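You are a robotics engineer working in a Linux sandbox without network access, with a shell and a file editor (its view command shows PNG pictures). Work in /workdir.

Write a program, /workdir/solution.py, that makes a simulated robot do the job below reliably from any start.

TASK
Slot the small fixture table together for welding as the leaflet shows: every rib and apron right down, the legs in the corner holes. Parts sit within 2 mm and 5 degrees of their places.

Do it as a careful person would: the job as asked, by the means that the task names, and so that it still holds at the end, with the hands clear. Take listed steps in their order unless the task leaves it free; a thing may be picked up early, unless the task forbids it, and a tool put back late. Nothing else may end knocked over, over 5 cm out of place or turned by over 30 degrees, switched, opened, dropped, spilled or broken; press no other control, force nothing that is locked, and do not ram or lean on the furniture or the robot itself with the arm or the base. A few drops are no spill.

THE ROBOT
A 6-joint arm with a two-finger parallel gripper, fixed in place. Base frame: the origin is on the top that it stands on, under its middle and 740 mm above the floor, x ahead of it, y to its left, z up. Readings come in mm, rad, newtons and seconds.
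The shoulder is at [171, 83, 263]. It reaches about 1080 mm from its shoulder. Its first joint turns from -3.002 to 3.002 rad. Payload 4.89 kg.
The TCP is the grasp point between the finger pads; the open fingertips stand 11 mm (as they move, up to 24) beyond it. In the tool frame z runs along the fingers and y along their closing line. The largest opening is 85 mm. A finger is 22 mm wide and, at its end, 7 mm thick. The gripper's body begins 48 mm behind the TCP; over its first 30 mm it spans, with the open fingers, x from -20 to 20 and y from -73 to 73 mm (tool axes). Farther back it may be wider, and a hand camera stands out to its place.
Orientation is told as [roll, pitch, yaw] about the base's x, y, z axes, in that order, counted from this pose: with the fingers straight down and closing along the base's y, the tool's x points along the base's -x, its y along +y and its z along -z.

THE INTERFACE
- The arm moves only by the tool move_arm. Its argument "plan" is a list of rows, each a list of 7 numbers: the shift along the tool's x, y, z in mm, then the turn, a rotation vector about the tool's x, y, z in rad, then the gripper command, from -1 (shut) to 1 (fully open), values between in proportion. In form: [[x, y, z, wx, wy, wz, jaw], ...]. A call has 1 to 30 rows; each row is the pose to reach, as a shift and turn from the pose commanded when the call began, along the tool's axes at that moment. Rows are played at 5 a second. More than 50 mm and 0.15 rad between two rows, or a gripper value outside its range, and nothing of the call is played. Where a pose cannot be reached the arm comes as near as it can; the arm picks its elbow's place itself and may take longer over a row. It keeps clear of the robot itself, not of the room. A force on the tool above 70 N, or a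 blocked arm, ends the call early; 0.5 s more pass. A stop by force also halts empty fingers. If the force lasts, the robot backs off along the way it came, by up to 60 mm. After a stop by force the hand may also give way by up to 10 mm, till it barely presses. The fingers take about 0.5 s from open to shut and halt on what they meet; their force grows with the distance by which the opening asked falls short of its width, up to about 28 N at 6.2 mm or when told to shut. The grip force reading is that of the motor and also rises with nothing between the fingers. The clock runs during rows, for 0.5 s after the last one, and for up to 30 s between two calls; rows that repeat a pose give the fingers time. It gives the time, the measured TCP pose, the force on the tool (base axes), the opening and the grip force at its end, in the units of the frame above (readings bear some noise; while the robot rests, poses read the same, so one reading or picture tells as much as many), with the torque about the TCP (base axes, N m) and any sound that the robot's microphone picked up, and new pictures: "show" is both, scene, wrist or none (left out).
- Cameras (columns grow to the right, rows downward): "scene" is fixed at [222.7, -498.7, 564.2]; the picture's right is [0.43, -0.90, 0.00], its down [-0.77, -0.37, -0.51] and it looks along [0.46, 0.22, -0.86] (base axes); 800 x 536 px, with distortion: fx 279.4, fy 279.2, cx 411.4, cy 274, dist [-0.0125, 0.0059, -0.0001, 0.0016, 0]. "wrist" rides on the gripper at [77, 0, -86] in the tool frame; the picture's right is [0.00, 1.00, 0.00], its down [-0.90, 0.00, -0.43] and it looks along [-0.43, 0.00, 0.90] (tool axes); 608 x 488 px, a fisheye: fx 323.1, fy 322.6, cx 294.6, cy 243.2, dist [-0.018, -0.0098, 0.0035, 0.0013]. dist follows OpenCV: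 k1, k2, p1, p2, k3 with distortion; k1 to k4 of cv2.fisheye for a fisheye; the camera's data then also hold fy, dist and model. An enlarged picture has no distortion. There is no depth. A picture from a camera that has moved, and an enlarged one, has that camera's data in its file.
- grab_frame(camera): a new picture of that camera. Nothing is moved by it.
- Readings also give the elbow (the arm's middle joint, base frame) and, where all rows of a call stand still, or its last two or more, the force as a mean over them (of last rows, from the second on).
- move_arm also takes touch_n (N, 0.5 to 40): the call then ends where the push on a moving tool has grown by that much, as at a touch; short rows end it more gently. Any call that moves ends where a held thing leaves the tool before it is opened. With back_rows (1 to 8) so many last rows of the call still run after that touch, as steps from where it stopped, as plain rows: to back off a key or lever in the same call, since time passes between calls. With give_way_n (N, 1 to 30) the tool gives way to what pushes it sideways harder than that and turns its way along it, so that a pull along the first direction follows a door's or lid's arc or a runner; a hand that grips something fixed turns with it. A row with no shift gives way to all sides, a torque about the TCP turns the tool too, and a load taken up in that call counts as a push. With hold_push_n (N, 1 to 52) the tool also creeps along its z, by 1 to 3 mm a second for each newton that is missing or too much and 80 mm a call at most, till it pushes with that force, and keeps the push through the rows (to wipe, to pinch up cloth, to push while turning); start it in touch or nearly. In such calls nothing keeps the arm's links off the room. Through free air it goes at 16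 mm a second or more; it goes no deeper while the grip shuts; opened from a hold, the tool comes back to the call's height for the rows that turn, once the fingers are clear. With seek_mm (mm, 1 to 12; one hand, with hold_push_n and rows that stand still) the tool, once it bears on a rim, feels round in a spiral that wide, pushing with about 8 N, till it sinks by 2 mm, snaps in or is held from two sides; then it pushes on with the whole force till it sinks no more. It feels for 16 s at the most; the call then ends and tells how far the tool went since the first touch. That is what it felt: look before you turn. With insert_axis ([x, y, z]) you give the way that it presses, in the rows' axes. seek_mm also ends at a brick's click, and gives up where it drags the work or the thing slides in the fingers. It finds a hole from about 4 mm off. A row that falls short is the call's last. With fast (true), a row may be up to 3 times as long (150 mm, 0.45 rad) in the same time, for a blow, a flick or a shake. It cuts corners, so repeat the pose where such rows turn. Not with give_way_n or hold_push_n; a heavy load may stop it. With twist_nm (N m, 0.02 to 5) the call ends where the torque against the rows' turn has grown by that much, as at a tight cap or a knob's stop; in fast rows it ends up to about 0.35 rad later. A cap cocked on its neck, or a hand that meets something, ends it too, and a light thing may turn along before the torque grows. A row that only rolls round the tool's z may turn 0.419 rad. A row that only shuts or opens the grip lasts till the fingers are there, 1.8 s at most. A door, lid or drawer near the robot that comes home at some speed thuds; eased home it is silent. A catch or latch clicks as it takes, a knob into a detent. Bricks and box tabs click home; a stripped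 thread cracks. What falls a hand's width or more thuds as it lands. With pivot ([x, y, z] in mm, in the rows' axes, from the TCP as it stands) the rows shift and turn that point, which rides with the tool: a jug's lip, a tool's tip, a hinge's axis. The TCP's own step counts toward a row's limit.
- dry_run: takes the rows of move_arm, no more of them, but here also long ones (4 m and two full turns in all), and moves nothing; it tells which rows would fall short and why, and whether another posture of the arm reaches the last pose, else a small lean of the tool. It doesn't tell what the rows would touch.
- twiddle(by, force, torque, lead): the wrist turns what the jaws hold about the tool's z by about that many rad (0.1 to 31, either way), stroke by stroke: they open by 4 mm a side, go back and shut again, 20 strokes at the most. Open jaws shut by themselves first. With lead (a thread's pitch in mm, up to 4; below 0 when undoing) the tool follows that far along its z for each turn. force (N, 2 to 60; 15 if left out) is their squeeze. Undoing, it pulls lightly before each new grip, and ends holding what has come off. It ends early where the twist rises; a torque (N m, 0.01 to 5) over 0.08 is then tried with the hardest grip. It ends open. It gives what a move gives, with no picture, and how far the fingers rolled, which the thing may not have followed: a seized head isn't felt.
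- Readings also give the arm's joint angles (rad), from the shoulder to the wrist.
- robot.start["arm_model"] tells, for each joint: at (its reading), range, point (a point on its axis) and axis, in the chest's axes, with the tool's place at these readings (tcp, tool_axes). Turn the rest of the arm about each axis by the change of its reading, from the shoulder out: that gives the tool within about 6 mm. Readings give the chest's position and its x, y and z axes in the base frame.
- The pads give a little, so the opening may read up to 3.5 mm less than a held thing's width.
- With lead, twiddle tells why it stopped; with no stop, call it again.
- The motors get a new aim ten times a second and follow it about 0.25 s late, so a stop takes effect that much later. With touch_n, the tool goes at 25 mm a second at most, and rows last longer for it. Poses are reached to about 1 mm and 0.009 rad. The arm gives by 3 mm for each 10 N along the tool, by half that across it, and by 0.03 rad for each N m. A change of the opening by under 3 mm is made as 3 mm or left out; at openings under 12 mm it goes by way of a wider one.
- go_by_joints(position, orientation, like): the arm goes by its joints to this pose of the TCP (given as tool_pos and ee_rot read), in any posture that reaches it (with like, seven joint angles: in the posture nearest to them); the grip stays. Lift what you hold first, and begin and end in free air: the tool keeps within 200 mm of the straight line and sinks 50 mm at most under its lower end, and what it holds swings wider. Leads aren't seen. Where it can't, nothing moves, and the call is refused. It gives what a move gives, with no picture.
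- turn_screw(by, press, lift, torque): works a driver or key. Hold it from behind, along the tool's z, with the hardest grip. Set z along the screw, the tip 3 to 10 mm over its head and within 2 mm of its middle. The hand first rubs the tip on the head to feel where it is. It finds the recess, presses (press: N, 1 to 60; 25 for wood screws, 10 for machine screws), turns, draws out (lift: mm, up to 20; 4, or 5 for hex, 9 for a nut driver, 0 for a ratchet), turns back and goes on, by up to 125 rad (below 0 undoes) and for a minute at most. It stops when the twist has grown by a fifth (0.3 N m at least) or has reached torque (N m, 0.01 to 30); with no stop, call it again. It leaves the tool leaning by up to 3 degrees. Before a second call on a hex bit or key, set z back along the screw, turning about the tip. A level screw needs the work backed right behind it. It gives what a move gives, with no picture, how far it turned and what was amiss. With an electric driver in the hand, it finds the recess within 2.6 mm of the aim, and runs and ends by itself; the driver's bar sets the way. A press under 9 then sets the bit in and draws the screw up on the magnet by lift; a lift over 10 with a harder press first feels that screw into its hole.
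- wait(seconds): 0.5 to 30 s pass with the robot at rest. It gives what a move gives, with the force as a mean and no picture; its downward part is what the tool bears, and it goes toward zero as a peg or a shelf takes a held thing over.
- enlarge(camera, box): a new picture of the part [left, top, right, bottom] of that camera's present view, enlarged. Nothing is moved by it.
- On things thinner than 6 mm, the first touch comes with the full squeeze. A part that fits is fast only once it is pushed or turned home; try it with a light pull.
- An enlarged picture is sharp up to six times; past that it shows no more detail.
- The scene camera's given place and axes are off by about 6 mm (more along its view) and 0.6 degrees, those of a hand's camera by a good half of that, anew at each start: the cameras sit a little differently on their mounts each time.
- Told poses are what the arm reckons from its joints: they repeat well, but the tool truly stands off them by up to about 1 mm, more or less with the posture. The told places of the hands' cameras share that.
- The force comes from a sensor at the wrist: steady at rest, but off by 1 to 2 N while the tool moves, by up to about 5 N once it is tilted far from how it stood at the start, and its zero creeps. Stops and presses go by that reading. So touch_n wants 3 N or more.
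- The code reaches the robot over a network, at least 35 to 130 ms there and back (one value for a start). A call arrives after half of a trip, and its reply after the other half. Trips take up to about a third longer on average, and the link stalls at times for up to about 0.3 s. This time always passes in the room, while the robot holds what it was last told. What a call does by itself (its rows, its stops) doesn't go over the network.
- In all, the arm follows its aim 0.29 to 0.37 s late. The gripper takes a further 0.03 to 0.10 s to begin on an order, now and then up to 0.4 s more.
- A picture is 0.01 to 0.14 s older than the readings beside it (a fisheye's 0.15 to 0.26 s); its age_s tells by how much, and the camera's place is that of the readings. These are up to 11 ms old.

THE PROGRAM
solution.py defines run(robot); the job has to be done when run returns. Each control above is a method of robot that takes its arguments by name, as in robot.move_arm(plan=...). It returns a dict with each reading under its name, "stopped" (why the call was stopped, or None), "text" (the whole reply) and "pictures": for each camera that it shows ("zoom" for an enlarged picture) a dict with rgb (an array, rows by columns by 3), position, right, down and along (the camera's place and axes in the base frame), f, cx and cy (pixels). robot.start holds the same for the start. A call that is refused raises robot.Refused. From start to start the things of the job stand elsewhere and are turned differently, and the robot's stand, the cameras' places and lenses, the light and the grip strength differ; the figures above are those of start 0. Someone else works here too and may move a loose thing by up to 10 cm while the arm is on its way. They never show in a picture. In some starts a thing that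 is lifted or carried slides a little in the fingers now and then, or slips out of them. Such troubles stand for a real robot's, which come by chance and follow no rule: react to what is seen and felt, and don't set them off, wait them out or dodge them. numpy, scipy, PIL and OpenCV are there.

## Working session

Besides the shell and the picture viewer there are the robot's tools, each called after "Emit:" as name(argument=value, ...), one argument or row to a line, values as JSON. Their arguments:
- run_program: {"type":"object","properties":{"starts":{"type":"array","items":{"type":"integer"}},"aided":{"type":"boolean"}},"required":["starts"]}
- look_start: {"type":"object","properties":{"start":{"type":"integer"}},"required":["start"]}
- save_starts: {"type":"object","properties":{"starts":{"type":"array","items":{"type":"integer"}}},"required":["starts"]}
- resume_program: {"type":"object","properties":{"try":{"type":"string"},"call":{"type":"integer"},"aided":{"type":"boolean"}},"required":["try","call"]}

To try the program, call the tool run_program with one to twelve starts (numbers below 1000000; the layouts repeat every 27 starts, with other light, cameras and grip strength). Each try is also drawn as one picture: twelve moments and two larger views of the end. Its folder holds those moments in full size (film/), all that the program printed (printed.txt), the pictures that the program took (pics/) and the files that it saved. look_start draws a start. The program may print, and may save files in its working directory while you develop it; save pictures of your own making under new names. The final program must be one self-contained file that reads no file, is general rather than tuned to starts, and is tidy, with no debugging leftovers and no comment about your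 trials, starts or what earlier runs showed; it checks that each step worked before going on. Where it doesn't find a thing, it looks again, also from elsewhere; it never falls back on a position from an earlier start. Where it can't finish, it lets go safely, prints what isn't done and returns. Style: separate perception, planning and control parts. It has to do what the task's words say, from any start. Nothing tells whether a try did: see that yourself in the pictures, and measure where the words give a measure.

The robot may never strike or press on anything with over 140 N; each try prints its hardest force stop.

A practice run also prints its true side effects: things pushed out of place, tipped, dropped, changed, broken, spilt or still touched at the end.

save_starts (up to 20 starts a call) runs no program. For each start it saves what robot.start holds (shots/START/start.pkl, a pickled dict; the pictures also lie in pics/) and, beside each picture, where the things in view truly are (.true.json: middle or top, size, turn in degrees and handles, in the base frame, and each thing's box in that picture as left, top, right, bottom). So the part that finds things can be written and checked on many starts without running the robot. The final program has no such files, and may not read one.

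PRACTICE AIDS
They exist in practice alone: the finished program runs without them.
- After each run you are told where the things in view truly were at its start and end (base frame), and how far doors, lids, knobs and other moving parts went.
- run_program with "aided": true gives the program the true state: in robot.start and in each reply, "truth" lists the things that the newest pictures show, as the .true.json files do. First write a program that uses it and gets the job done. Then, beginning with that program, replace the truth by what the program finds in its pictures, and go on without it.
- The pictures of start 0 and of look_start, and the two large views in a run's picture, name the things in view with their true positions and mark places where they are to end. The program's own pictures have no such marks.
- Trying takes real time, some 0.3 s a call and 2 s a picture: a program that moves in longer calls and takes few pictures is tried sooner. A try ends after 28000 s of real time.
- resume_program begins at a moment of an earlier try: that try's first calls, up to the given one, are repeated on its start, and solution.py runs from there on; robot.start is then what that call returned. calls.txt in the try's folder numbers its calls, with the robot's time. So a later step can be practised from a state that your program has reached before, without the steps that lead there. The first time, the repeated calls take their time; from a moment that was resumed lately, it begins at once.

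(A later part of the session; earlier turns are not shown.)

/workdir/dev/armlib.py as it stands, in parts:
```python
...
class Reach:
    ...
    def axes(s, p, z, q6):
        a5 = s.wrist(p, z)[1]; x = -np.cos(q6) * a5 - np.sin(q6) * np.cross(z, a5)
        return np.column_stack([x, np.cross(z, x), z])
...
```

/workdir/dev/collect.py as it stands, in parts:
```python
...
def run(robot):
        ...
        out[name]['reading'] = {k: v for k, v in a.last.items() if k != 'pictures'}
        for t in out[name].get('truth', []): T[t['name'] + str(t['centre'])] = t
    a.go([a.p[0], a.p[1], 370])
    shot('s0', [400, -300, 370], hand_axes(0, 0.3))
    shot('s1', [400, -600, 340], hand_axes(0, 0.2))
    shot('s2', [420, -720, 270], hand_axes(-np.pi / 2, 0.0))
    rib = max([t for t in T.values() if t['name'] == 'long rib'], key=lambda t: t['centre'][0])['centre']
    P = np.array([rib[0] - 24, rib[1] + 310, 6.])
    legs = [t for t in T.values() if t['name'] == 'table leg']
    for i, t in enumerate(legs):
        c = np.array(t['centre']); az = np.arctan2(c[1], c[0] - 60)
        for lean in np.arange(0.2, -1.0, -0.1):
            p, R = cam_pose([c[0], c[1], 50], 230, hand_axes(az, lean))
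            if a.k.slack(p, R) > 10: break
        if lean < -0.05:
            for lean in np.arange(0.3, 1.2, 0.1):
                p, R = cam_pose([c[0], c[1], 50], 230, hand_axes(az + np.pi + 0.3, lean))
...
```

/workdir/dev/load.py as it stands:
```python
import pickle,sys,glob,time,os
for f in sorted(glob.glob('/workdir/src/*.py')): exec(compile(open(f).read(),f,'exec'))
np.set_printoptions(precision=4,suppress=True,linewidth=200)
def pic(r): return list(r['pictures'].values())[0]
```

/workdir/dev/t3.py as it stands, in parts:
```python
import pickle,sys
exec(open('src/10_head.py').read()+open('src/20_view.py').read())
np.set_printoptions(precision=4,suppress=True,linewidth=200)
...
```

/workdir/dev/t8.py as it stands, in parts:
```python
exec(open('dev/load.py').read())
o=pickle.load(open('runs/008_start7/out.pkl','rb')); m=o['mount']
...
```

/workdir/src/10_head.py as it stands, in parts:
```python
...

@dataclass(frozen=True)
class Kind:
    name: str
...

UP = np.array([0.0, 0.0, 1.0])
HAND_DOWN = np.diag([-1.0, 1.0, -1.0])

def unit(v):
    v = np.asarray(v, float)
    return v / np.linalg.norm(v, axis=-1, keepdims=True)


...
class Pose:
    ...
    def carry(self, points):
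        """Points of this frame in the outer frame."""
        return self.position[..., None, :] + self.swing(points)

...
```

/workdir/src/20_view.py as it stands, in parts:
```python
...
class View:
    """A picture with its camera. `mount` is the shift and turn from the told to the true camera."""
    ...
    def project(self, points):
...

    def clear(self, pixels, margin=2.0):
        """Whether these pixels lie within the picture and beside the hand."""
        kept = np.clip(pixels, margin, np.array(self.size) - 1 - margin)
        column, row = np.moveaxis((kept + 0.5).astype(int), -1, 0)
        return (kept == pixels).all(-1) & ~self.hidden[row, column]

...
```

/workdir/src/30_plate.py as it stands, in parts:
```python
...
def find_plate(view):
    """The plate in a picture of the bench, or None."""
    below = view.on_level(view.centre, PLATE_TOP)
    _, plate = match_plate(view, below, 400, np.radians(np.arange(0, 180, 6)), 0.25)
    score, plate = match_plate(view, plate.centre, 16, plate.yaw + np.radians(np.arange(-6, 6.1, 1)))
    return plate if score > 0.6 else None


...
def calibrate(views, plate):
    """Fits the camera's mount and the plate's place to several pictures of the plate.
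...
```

View /workdir/dev/b.png

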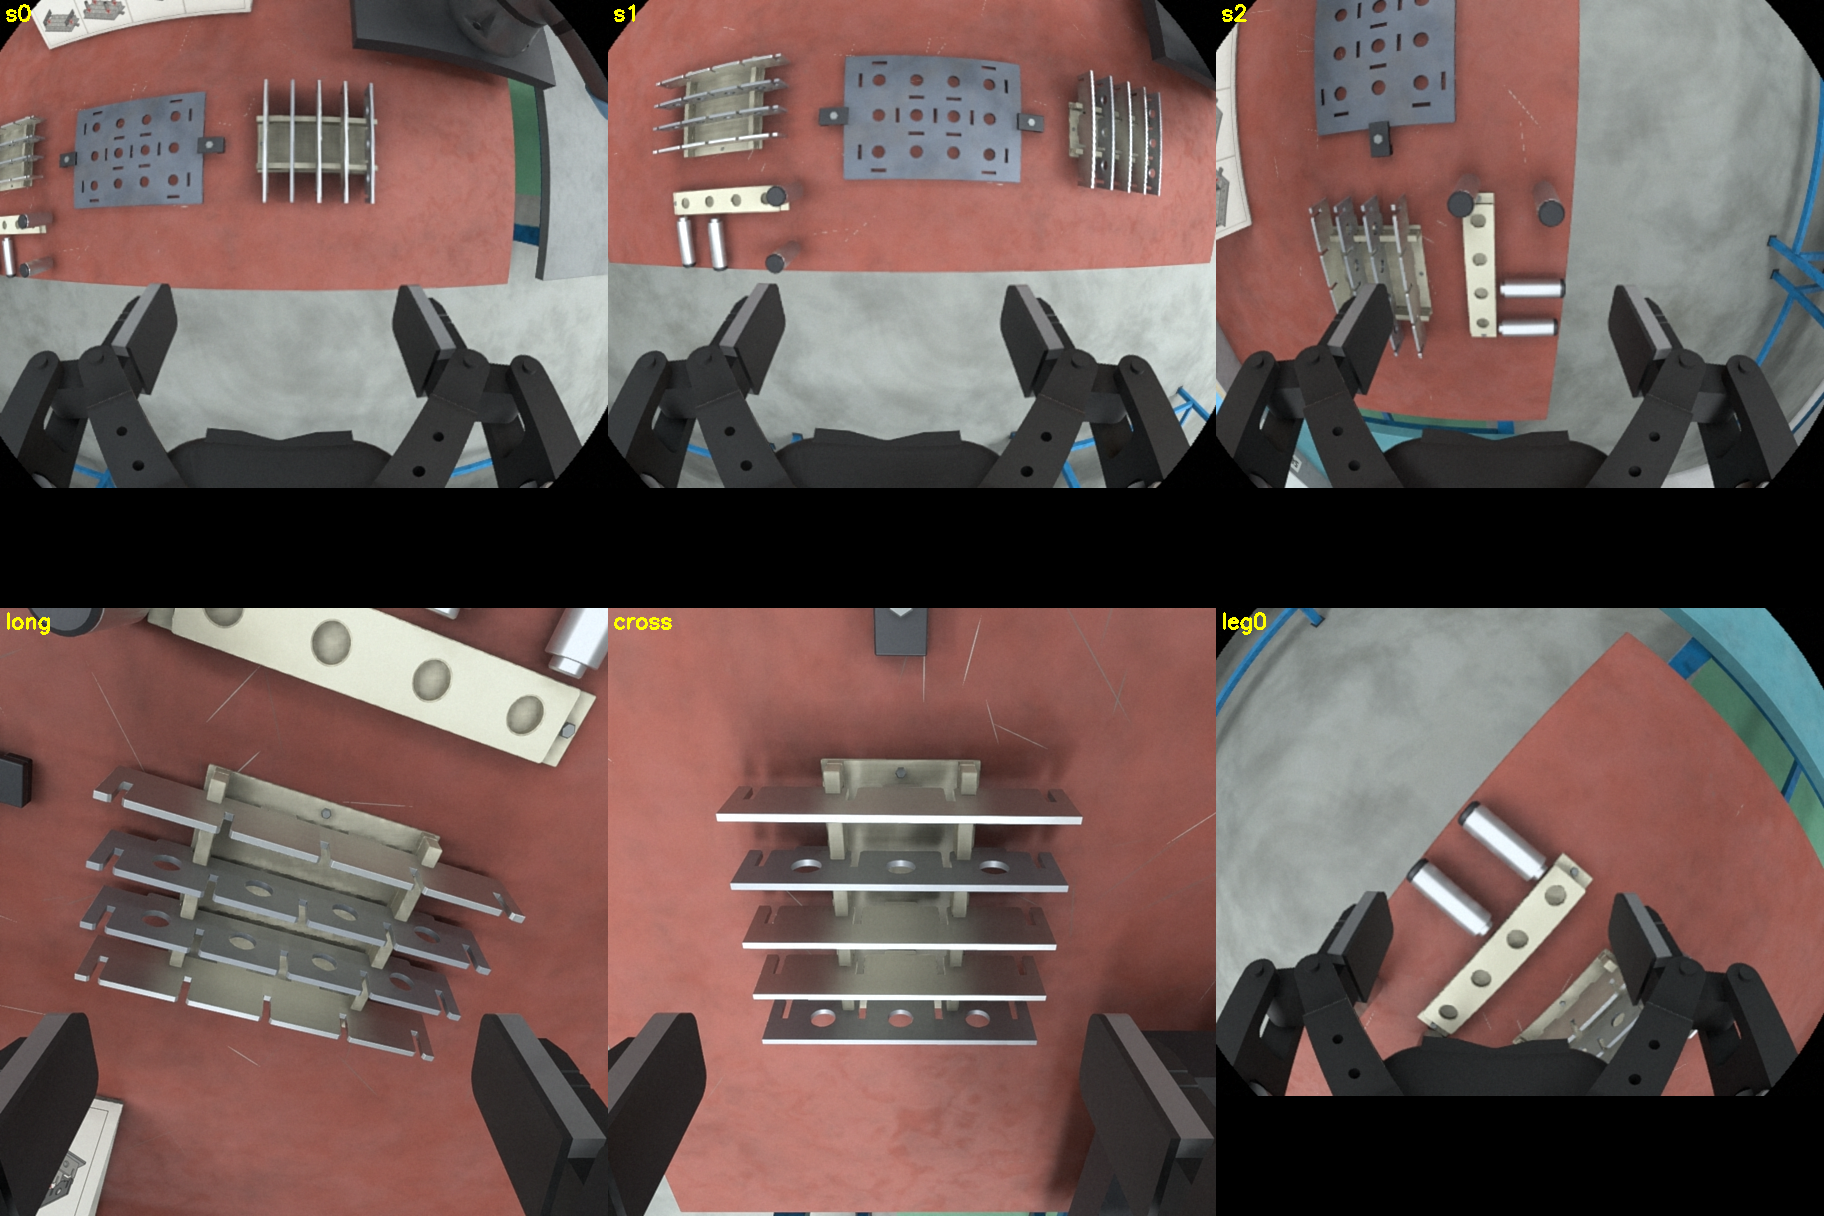

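View /workdir/dev/a.png

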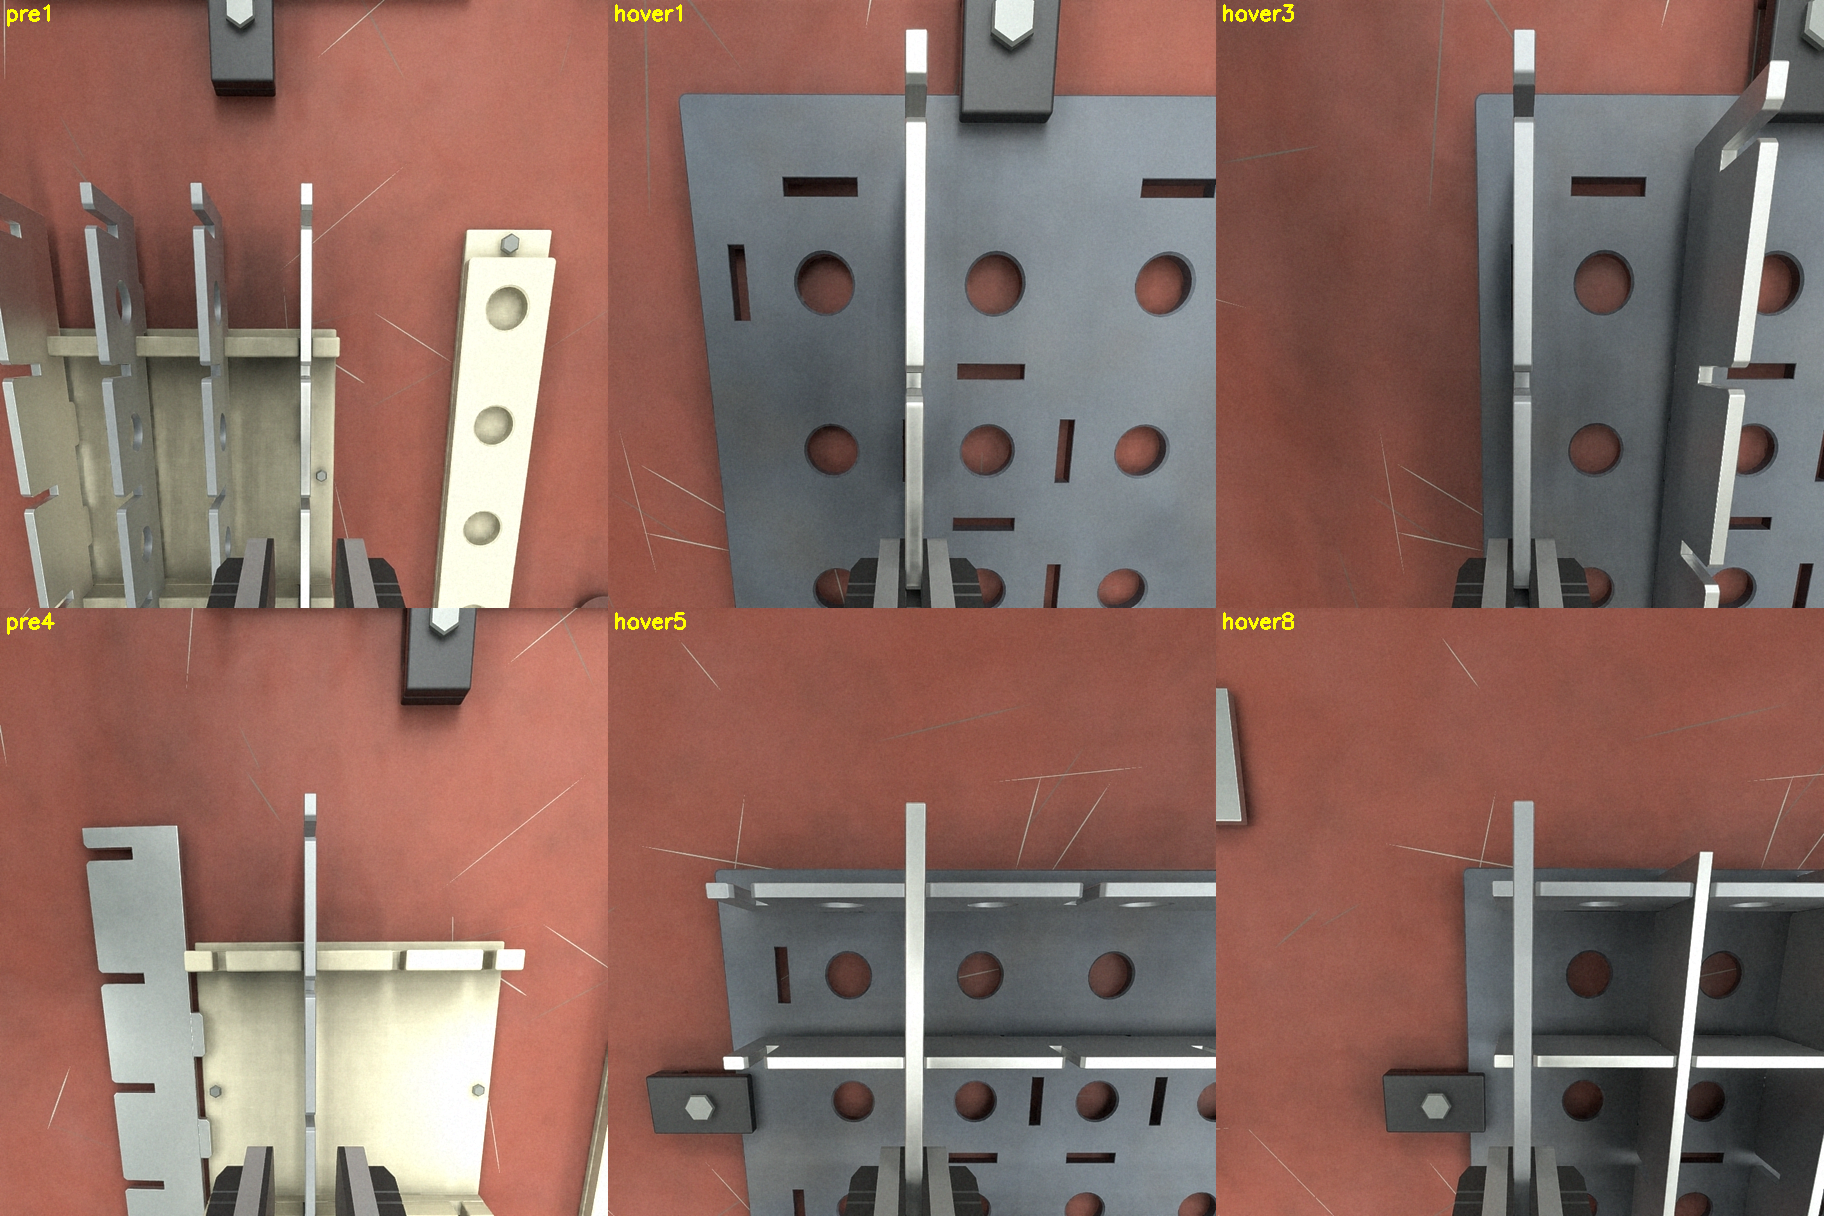

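```bash
cd /workdir && cat > dev/t9.py <<'E'
exec(open('dev/load.py').read())
ims=[]
for s in (1,5,6,15,20,24):
    o=pickle.load(open(f'runs/007_start{s}/out.pkl','rb'))
    legs=[t for t in o['T'] if t['name']=='table leg']
    print(s,[(t['centre'],t['yaw'],t['tilt']) for t in legs], [k for k in o if k.startswith('leg')])
    for k in ('s1','s2'):
        im=pic(o[k])['rgb'][...,::-1]
        c=im[130:330,0:260] if k=='s1' else im[130:380,180:440]
        M=np.zeros((500,520,3),np.uint8); c=cv2.resize(c,None,fx=2,fy=2,interpolation=cv2.INTER_CUBIC); M[:c.shape[0]]=c; cv2.putText(M,f'{s} {k}',(5,20),0,0.7,(0,255,255),2); ims.append(M)
cv2.imwrite('dev/a.png',np.vstack([np.hstack(ims[i:i+4]) for i in range(0,12,4)]))
E
python dev/t9.py; python - <<'E'
import pickle
o=pickle.load(open('/workdir/runs/006_start12/out.pkl','rb')); print(list(o))
o=pickle.load(open('/workdir/runs/005_start12/out.pkl','rb')); print(list(o))
E
```

```text
1 [([502.0, -835.0, 41.0], -42.0, 0), ([440.0, -735.0, 46.0], 90.0, 0), ([381.0, -639.0, 36.0], -41.0, 40), ([495.0, -424.0, 41.0], 142.0, 0)] ['leg0', 'leg1', 'leg2', 'leg3']
5 [([501.0, -846.0, 12.0], 91.0, 90), ([503.0, -772.0, 41.0], -93.0, 0), ([494.0, -629.0, 41.0], 2.0, 0), ([468.0, -497.0, 41.0], 28.0, 0)] ['leg0', 'leg1', 'leg2', 'leg3']
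6 [([417.0, -953.0, 12.0], 174.0, 90), ([472.0, -828.0, 41.0], 72.0, 0), ([487.0, -592.0, 41.0], 89.0, 0), ([483.0, -648.0, 41.0], 165.0, 0)] ['leg0', 'leg1', 'leg2', 'leg3']
15 [([452.0, -941.0, 12.0], -90.0, 90), ([456.0, -876.0, 12.0], -90.0, 90), ([464.0, -751.0, 41.0], -105.0, 0), ([381.0, -742.0, 41.0], 125.0, 0)] ['leg0', 'leg1', 'leg2', 'leg3']
20 [([365.0, -882.0, 41.0], -12.0, 0), ([511.0, -776.0, 41.0], -22.0, 0), ([471.0, -693.0, 41.0], 164.0, 0), ([462.0, -553.0, 41.0], 127.0, 0)] ['leg0', 'leg1', 'leg2', 'leg3']
24 [([467.0, -905.0, 41.0], 1.0, 0), ([472.0, -857.0, 41.0], -25.0, 0), ([451.0, -704.0, 41.0], -39.0, 0), ([417.0, -610.0, 41.0], 172.0, 0)] ['leg0', 'leg1', 'leg2', 'leg3']
['start', 'survey', 'cal0', 'cal0r', 'cal1', 'cal1r', 'cal2', 'cal2r', 'cal3', 'cal3r', 'slot', 'rack', 'pre', 'held', 'heldz', 'heldz2', 'hover', 'hoverz', 'hovers', 'hoversz']
['s1', 's2', 's3', 's4', 's5', 's6', 's7', 'plate', 'platez', 'plate2', 'plate2z', 'cross', 'crossz', 'cross2', 'cross2z', 'long', 'longz', 'longtop', 'longtopz', 'legs', 'legsz']
```

View /workdir/dev/a.png

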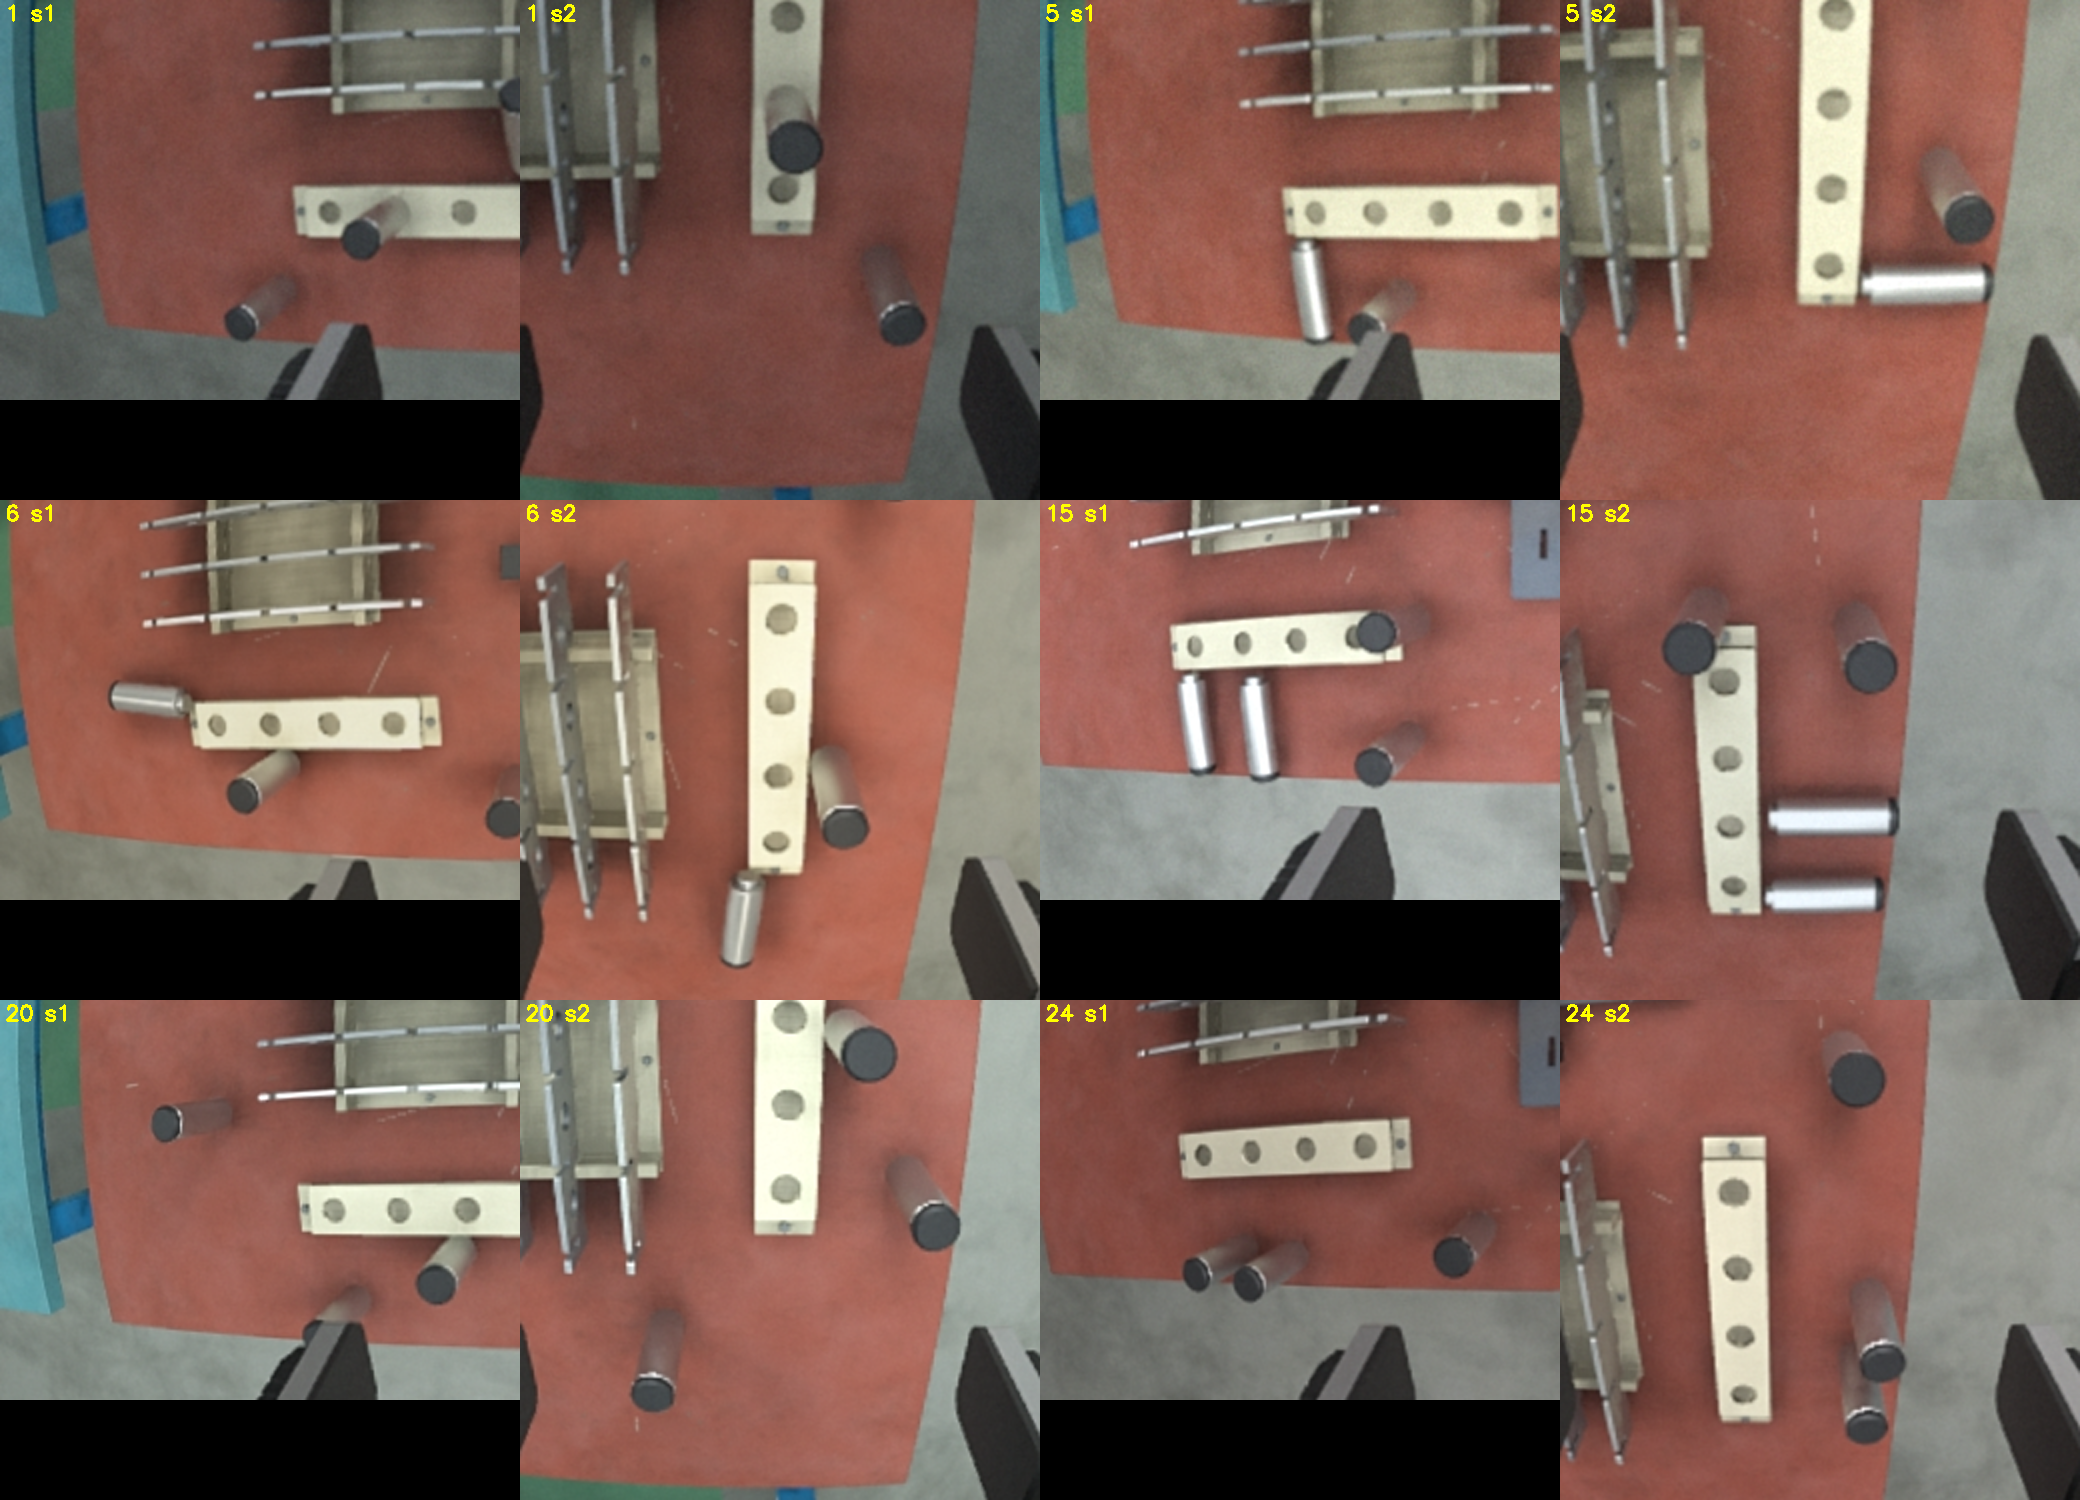

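```bash
cd /workdir && python - <<'E'
exec(open('dev/load.py').read())
o=pickle.load(open('runs/005_start12/out.pkl','rb'))
a=pic(o['legsz'])['rgb'][...,::-1]
print([ (t['centre'],t['size']) for t in o['legsz']['truth'] if 'leg' in t['name']], pic(o['legsz'])['position'],pic(o['legsz'])['f'])
o=pickle.load(open('runs/007_start15/out.pkl','rb'))
b=cv2.resize(pic(o['long'])['rgb'][0:152,456:608,::-1],None,fx=4,fy=4,interpolation=cv2.INTER_CUBIC)
c=cv2.resize(pic(o['leg0'])['rgb'][180:332,180:332,::-1],None,fx=4,fy=4,interpolation=cv2.INTER_CUBIC)
M=np.zeros((608,608*3,3),np.uint8); M[:a.shape[0],:a.shape[1]]=a; M[:,608:1216]=b; M[:,1216:]=c
cv2.imwrite('dev/a.png',M)
E
```

```text
[([509.0, -899.0, 41.0], [25.0, 25.0, 82.0]), ([516.0, -815.0, 41.0], [25.0, 25.0, 82.0]), ([385.0, -803.0, 41.0], [25.0, 25.0, 82.0]), ([451.0, -670.0, 41.0], [25.0, 25.0, 82.0])] [ 485.2 -890.9  295.5] 534.1
```

View /workdir/dev/a.png

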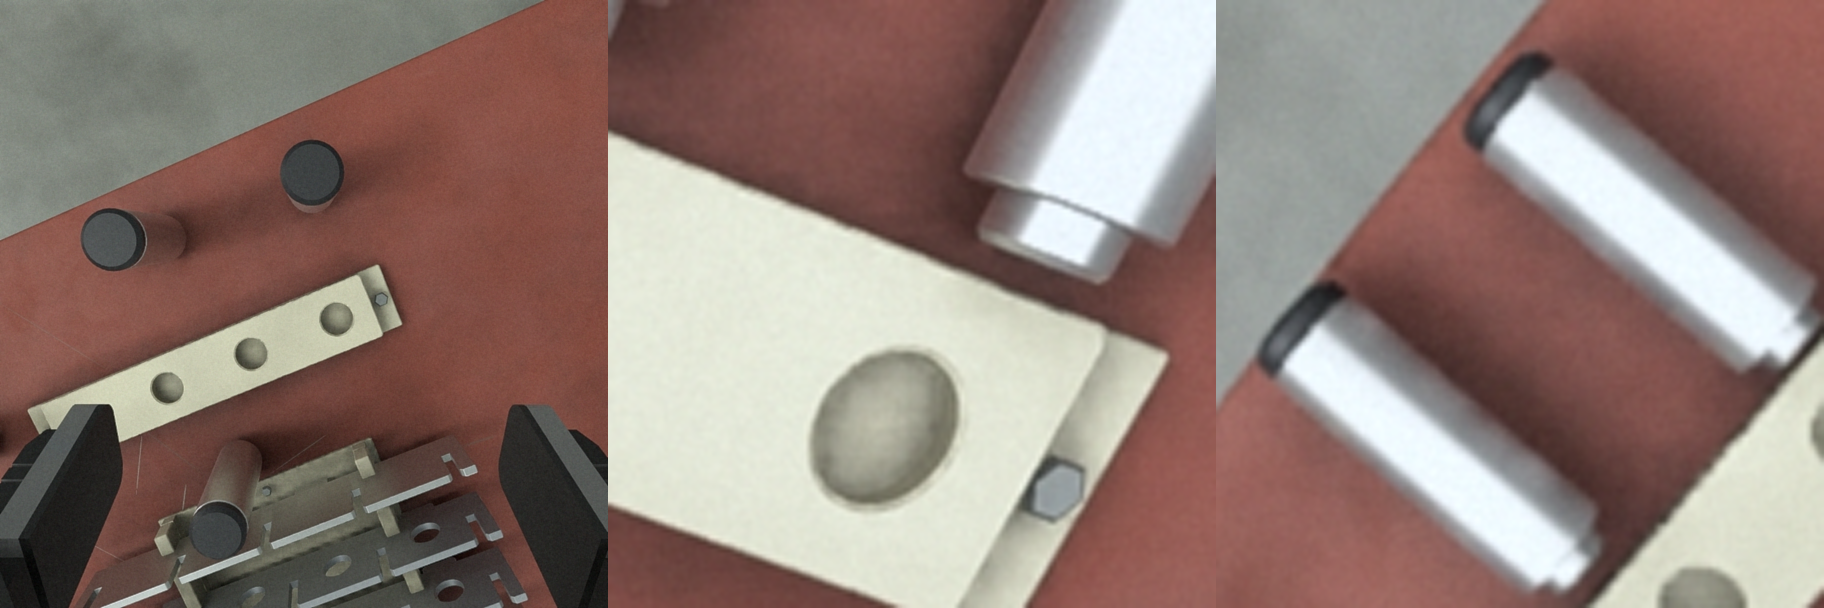

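```bash
cd /workdir && python - <<'E'
s=open('src/10_head.py').read()
s=s.replace('''UP = np.array([0.0, 0.0, 1.0])
''','''# Legs, in their own frame: the origin in the middle of the black cap's top, z up through it.
LEG_COUNT = 4
LEG_LENGTH = 81.5
LEG_RADIUS = 12.5
CAP_HEIGHT = 6.0
SPIGOT_HEIGHT = 5.5

# The hand, in the tool frame.
FULL_GAP = 85.0
PAD_WIDTH = 22.0
CAMERA_PLACE = np.array([77.0, 0.0, -86.0])
CAMERA_SIGHT = np.array([-0.43, 0.0, 0.903])

UP = np.array([0.0, 0.0, 1.0])
''')
s=s.replace('''@dataclass
class Pose:''','''def axes_about(z):
    """Axes with this z; their x is level."""
    x = unit(np.cross(UP, z) + [1e-9, 0, 0])
    return np.stack([x, np.cross(z, x), z], -1)


def fingertip(gap):
    """How far the fingertips stand beyond the TCP at this opening."""
    return np.sqrt(57.15 ** 2 - (gap / 2 - 4.9) ** 2) - 32.5


def hand_balls(gap):
    """The gripper and its camera as balls: rows of x, y, z and radius in the tool frame."""
    face, tip = gap / 2, fingertip(gap)
    knuckle = np.array([56 + gap / 14, -64 - 23 * (gap / FULL_GAP) ** 1.5])
    heel, joint = np.array([face + 25.7, tip - 51.4]), np.array([face + 7.8, tip - 44.8])
    finger = [(x, face + y, tip, 0) for x in (-11, 11) for y in (0, 7)]
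    finger += [(x, face + 3.6, tip - z, 3.6) for x in (-7.5, 0, 7.5) for z in (3.6, 10, 17, 24, 31)]
    for start, end, width, radius, count in (((face + 7, tip - 24), joint, 7, 6.5, 3), (joint, heel, 7, 7, 3),
                                             (heel, knuckle, 7, 7, 6), (joint, (13, -77), 12.5, 7, 6)):
        finger += [(x, y, z, radius) for y, z in np.linspace(start, end, count) for x in (-width, 0, width)]
    palm = [(x, y, -61, 13) for x in (-8, 8) for y in (-26, -9, 9, 26)]
    body = [(0, 0, z, 42) for z in (-108, -135, -165, -200)]
    return np.concatenate([finger, np.multiply(finger, [1, -1, 1, 1]), palm, body])


@dataclass
class Pose:''')
open('src/10_head.py','w').write(s)
s=open('src/20_view.py').read()
s=s.replace('''    def clear(self, pixels''','''    def hide(self, centres, radii):
        """Marks what these balls cover, and a fisheye's dark rim, as hidden."""
        mask = np.zeros(self.hidden.shape, np.uint8)
        sight = centres - self.position
        rims = self.project(centres + unit(np.cross(sight, self.axes[:, 0])) * radii[:, None])
        for pixel, rim, ahead in zip(self.project(centres), rims, unit(sight) @ self.axes[:, 2]):
            if ahead > 0.4:
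                cv2.circle(mask, tuple(int(c) for c in pixel), int(np.linalg.norm(rim - pixel)) + 1, 1, -1)
        if self.fisheye:
            rows, columns = np.indices(mask.shape)
            mask[np.hypot(columns - self.centre[0], rows - self.centre[1]) > 1.03 * self.focal[0]] = 1
        self.hidden |= mask > 0

    def clear(self, pixels''')
open('src/20_view.py','w').write(s)
E
cat >> dev/load.py <<'E'
def tool(r): return Pose(np.array(r['tool_pos'],float),Rotation.from_euler('xyz',r['ee_rot']).as_matrix()@HAND_DOWN)
def mkview(r,mount):
    v=View(pic(r),mount); b=hand_balls(r['reading']['finger_gap']); v.hide(tool(r['reading']).carry(b[:,:3]),b[:,3]+2); return v
def bgr(v): return np.ascontiguousarray(v.rgb[...,::-1].astype(np.uint8))
def sheet(ims,cols,out='dev/a.png'):
    H=max(i.shape[0] for i in ims); W=max(i.shape[1] for i in ims); M=np.zeros((-(-len(ims)//cols)*H,cols*W,3),np.uint8)
    for k,i in enumerate(ims):
        r,c=divmod(k,cols); M[r*H:r*H+i.shape[0],c*W:c*W+i.shape[1]]=i if i.ndim==3 else i[...,None]
    cv2.imwrite(out,M)
def dots(im,v,pts,col=(0,255,0)):
    for p in v.project(pts):
        if np.abs(p).max()<5000: cv2.circle(im,(int(p[0]*16),int(p[1]*16)),14,col,-1,cv2.LINE_AA,4)
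E
cat > dev/t10.py <<'E'
exec(open('dev/load.py').read())
M={}
for s in (1,5,6,15,20,24):
    o=pickle.load(open(f'runs/007_start{s}/out.pkl','rb'))
    pl=find_plate(View(pic(o['s1']))) or find_plate(View(pic(o['s0'])))
    M[s]=calibrate([View(pic(o['cal%d'%k])) for k in range(4) if 'cal%d'%k in o],pl); print(s,M[s])
pickle.dump({s:(m,p.centre,p.yaw) for s,(m,p,_) in M.items()},open('dev/mounts.pkl','wb'))
ims=[]
def show(v):
    im=bgr(v); c,_=cv2.findContours(v.hidden.astype(np.uint8),cv2.RETR_LIST,cv2.CHAIN_APPROX_NONE); cv2.drawContours(im,c,-1,(0,255,0)); ims.append(im)
for s in (5,20):
    o=pickle.load(open(f'runs/007_start{s}/out.pkl','rb')); show(mkview(o['s1'],M[s][0]))
o=pickle.load(open('runs/008_start7/out.pkl','rb')); show(mkview(o['pre1'],o['mount']))
sheet(ims,3)
E
python dev/t10.py
```

```text
1 (array([-1.7151,  1.2254, -0.8556,  0.0024,  0.0092, -0.0066]), Plate(centre=array([ 330.1054, -398.4489,    6.    ]), yaw=np.float64(1.5710499151166912)), np.float64(0.9289473684210526))
5 (array([-1.6128,  0.3411,  3.9334, -0.0006, -0.0032, -0.0065]), Plate(centre=array([ 330.7359, -450.8361,    6.    ]), yaw=np.float64(1.5708078641633267)), np.float64(0.9105263157894737))
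6 (array([ 0.0958, -5.487 , -2.6247,  0.002 ,  0.0051,  0.0053]), Plate(centre=array([ 331.0008, -500.6226,    6.    ]), yaw=np.float64(1.569614234306644)), np.float64(0.9552631578947368))
15 (array([ 2.0587,  5.3124,  2.4518,  0.0002,  0.0138, -0.0061]), Plate(centre=array([ 278.9038, -550.6214,    6.    ]), yaw=np.float64(1.572268229062382)), np.float64(0.925))
20 (array([ 1.0749,  0.5215, -0.0999, -0.0044, -0.0046, -0.0057]), Plate(centre=array([ 329.4406, -398.8099,    6.    ]), yaw=np.float64(1.5700984844327837)), np.float64(0.9394736842105263))
24 (array([0.5491, 1.8962, 0.2578, 0.0054, 0.0028, 0.0052]), Plate(centre=array([ 279.3086, -550.4754,    6.    ]), yaw=np.float64(1.5702721398241053)), np.float64(0.9342105263157895))
```

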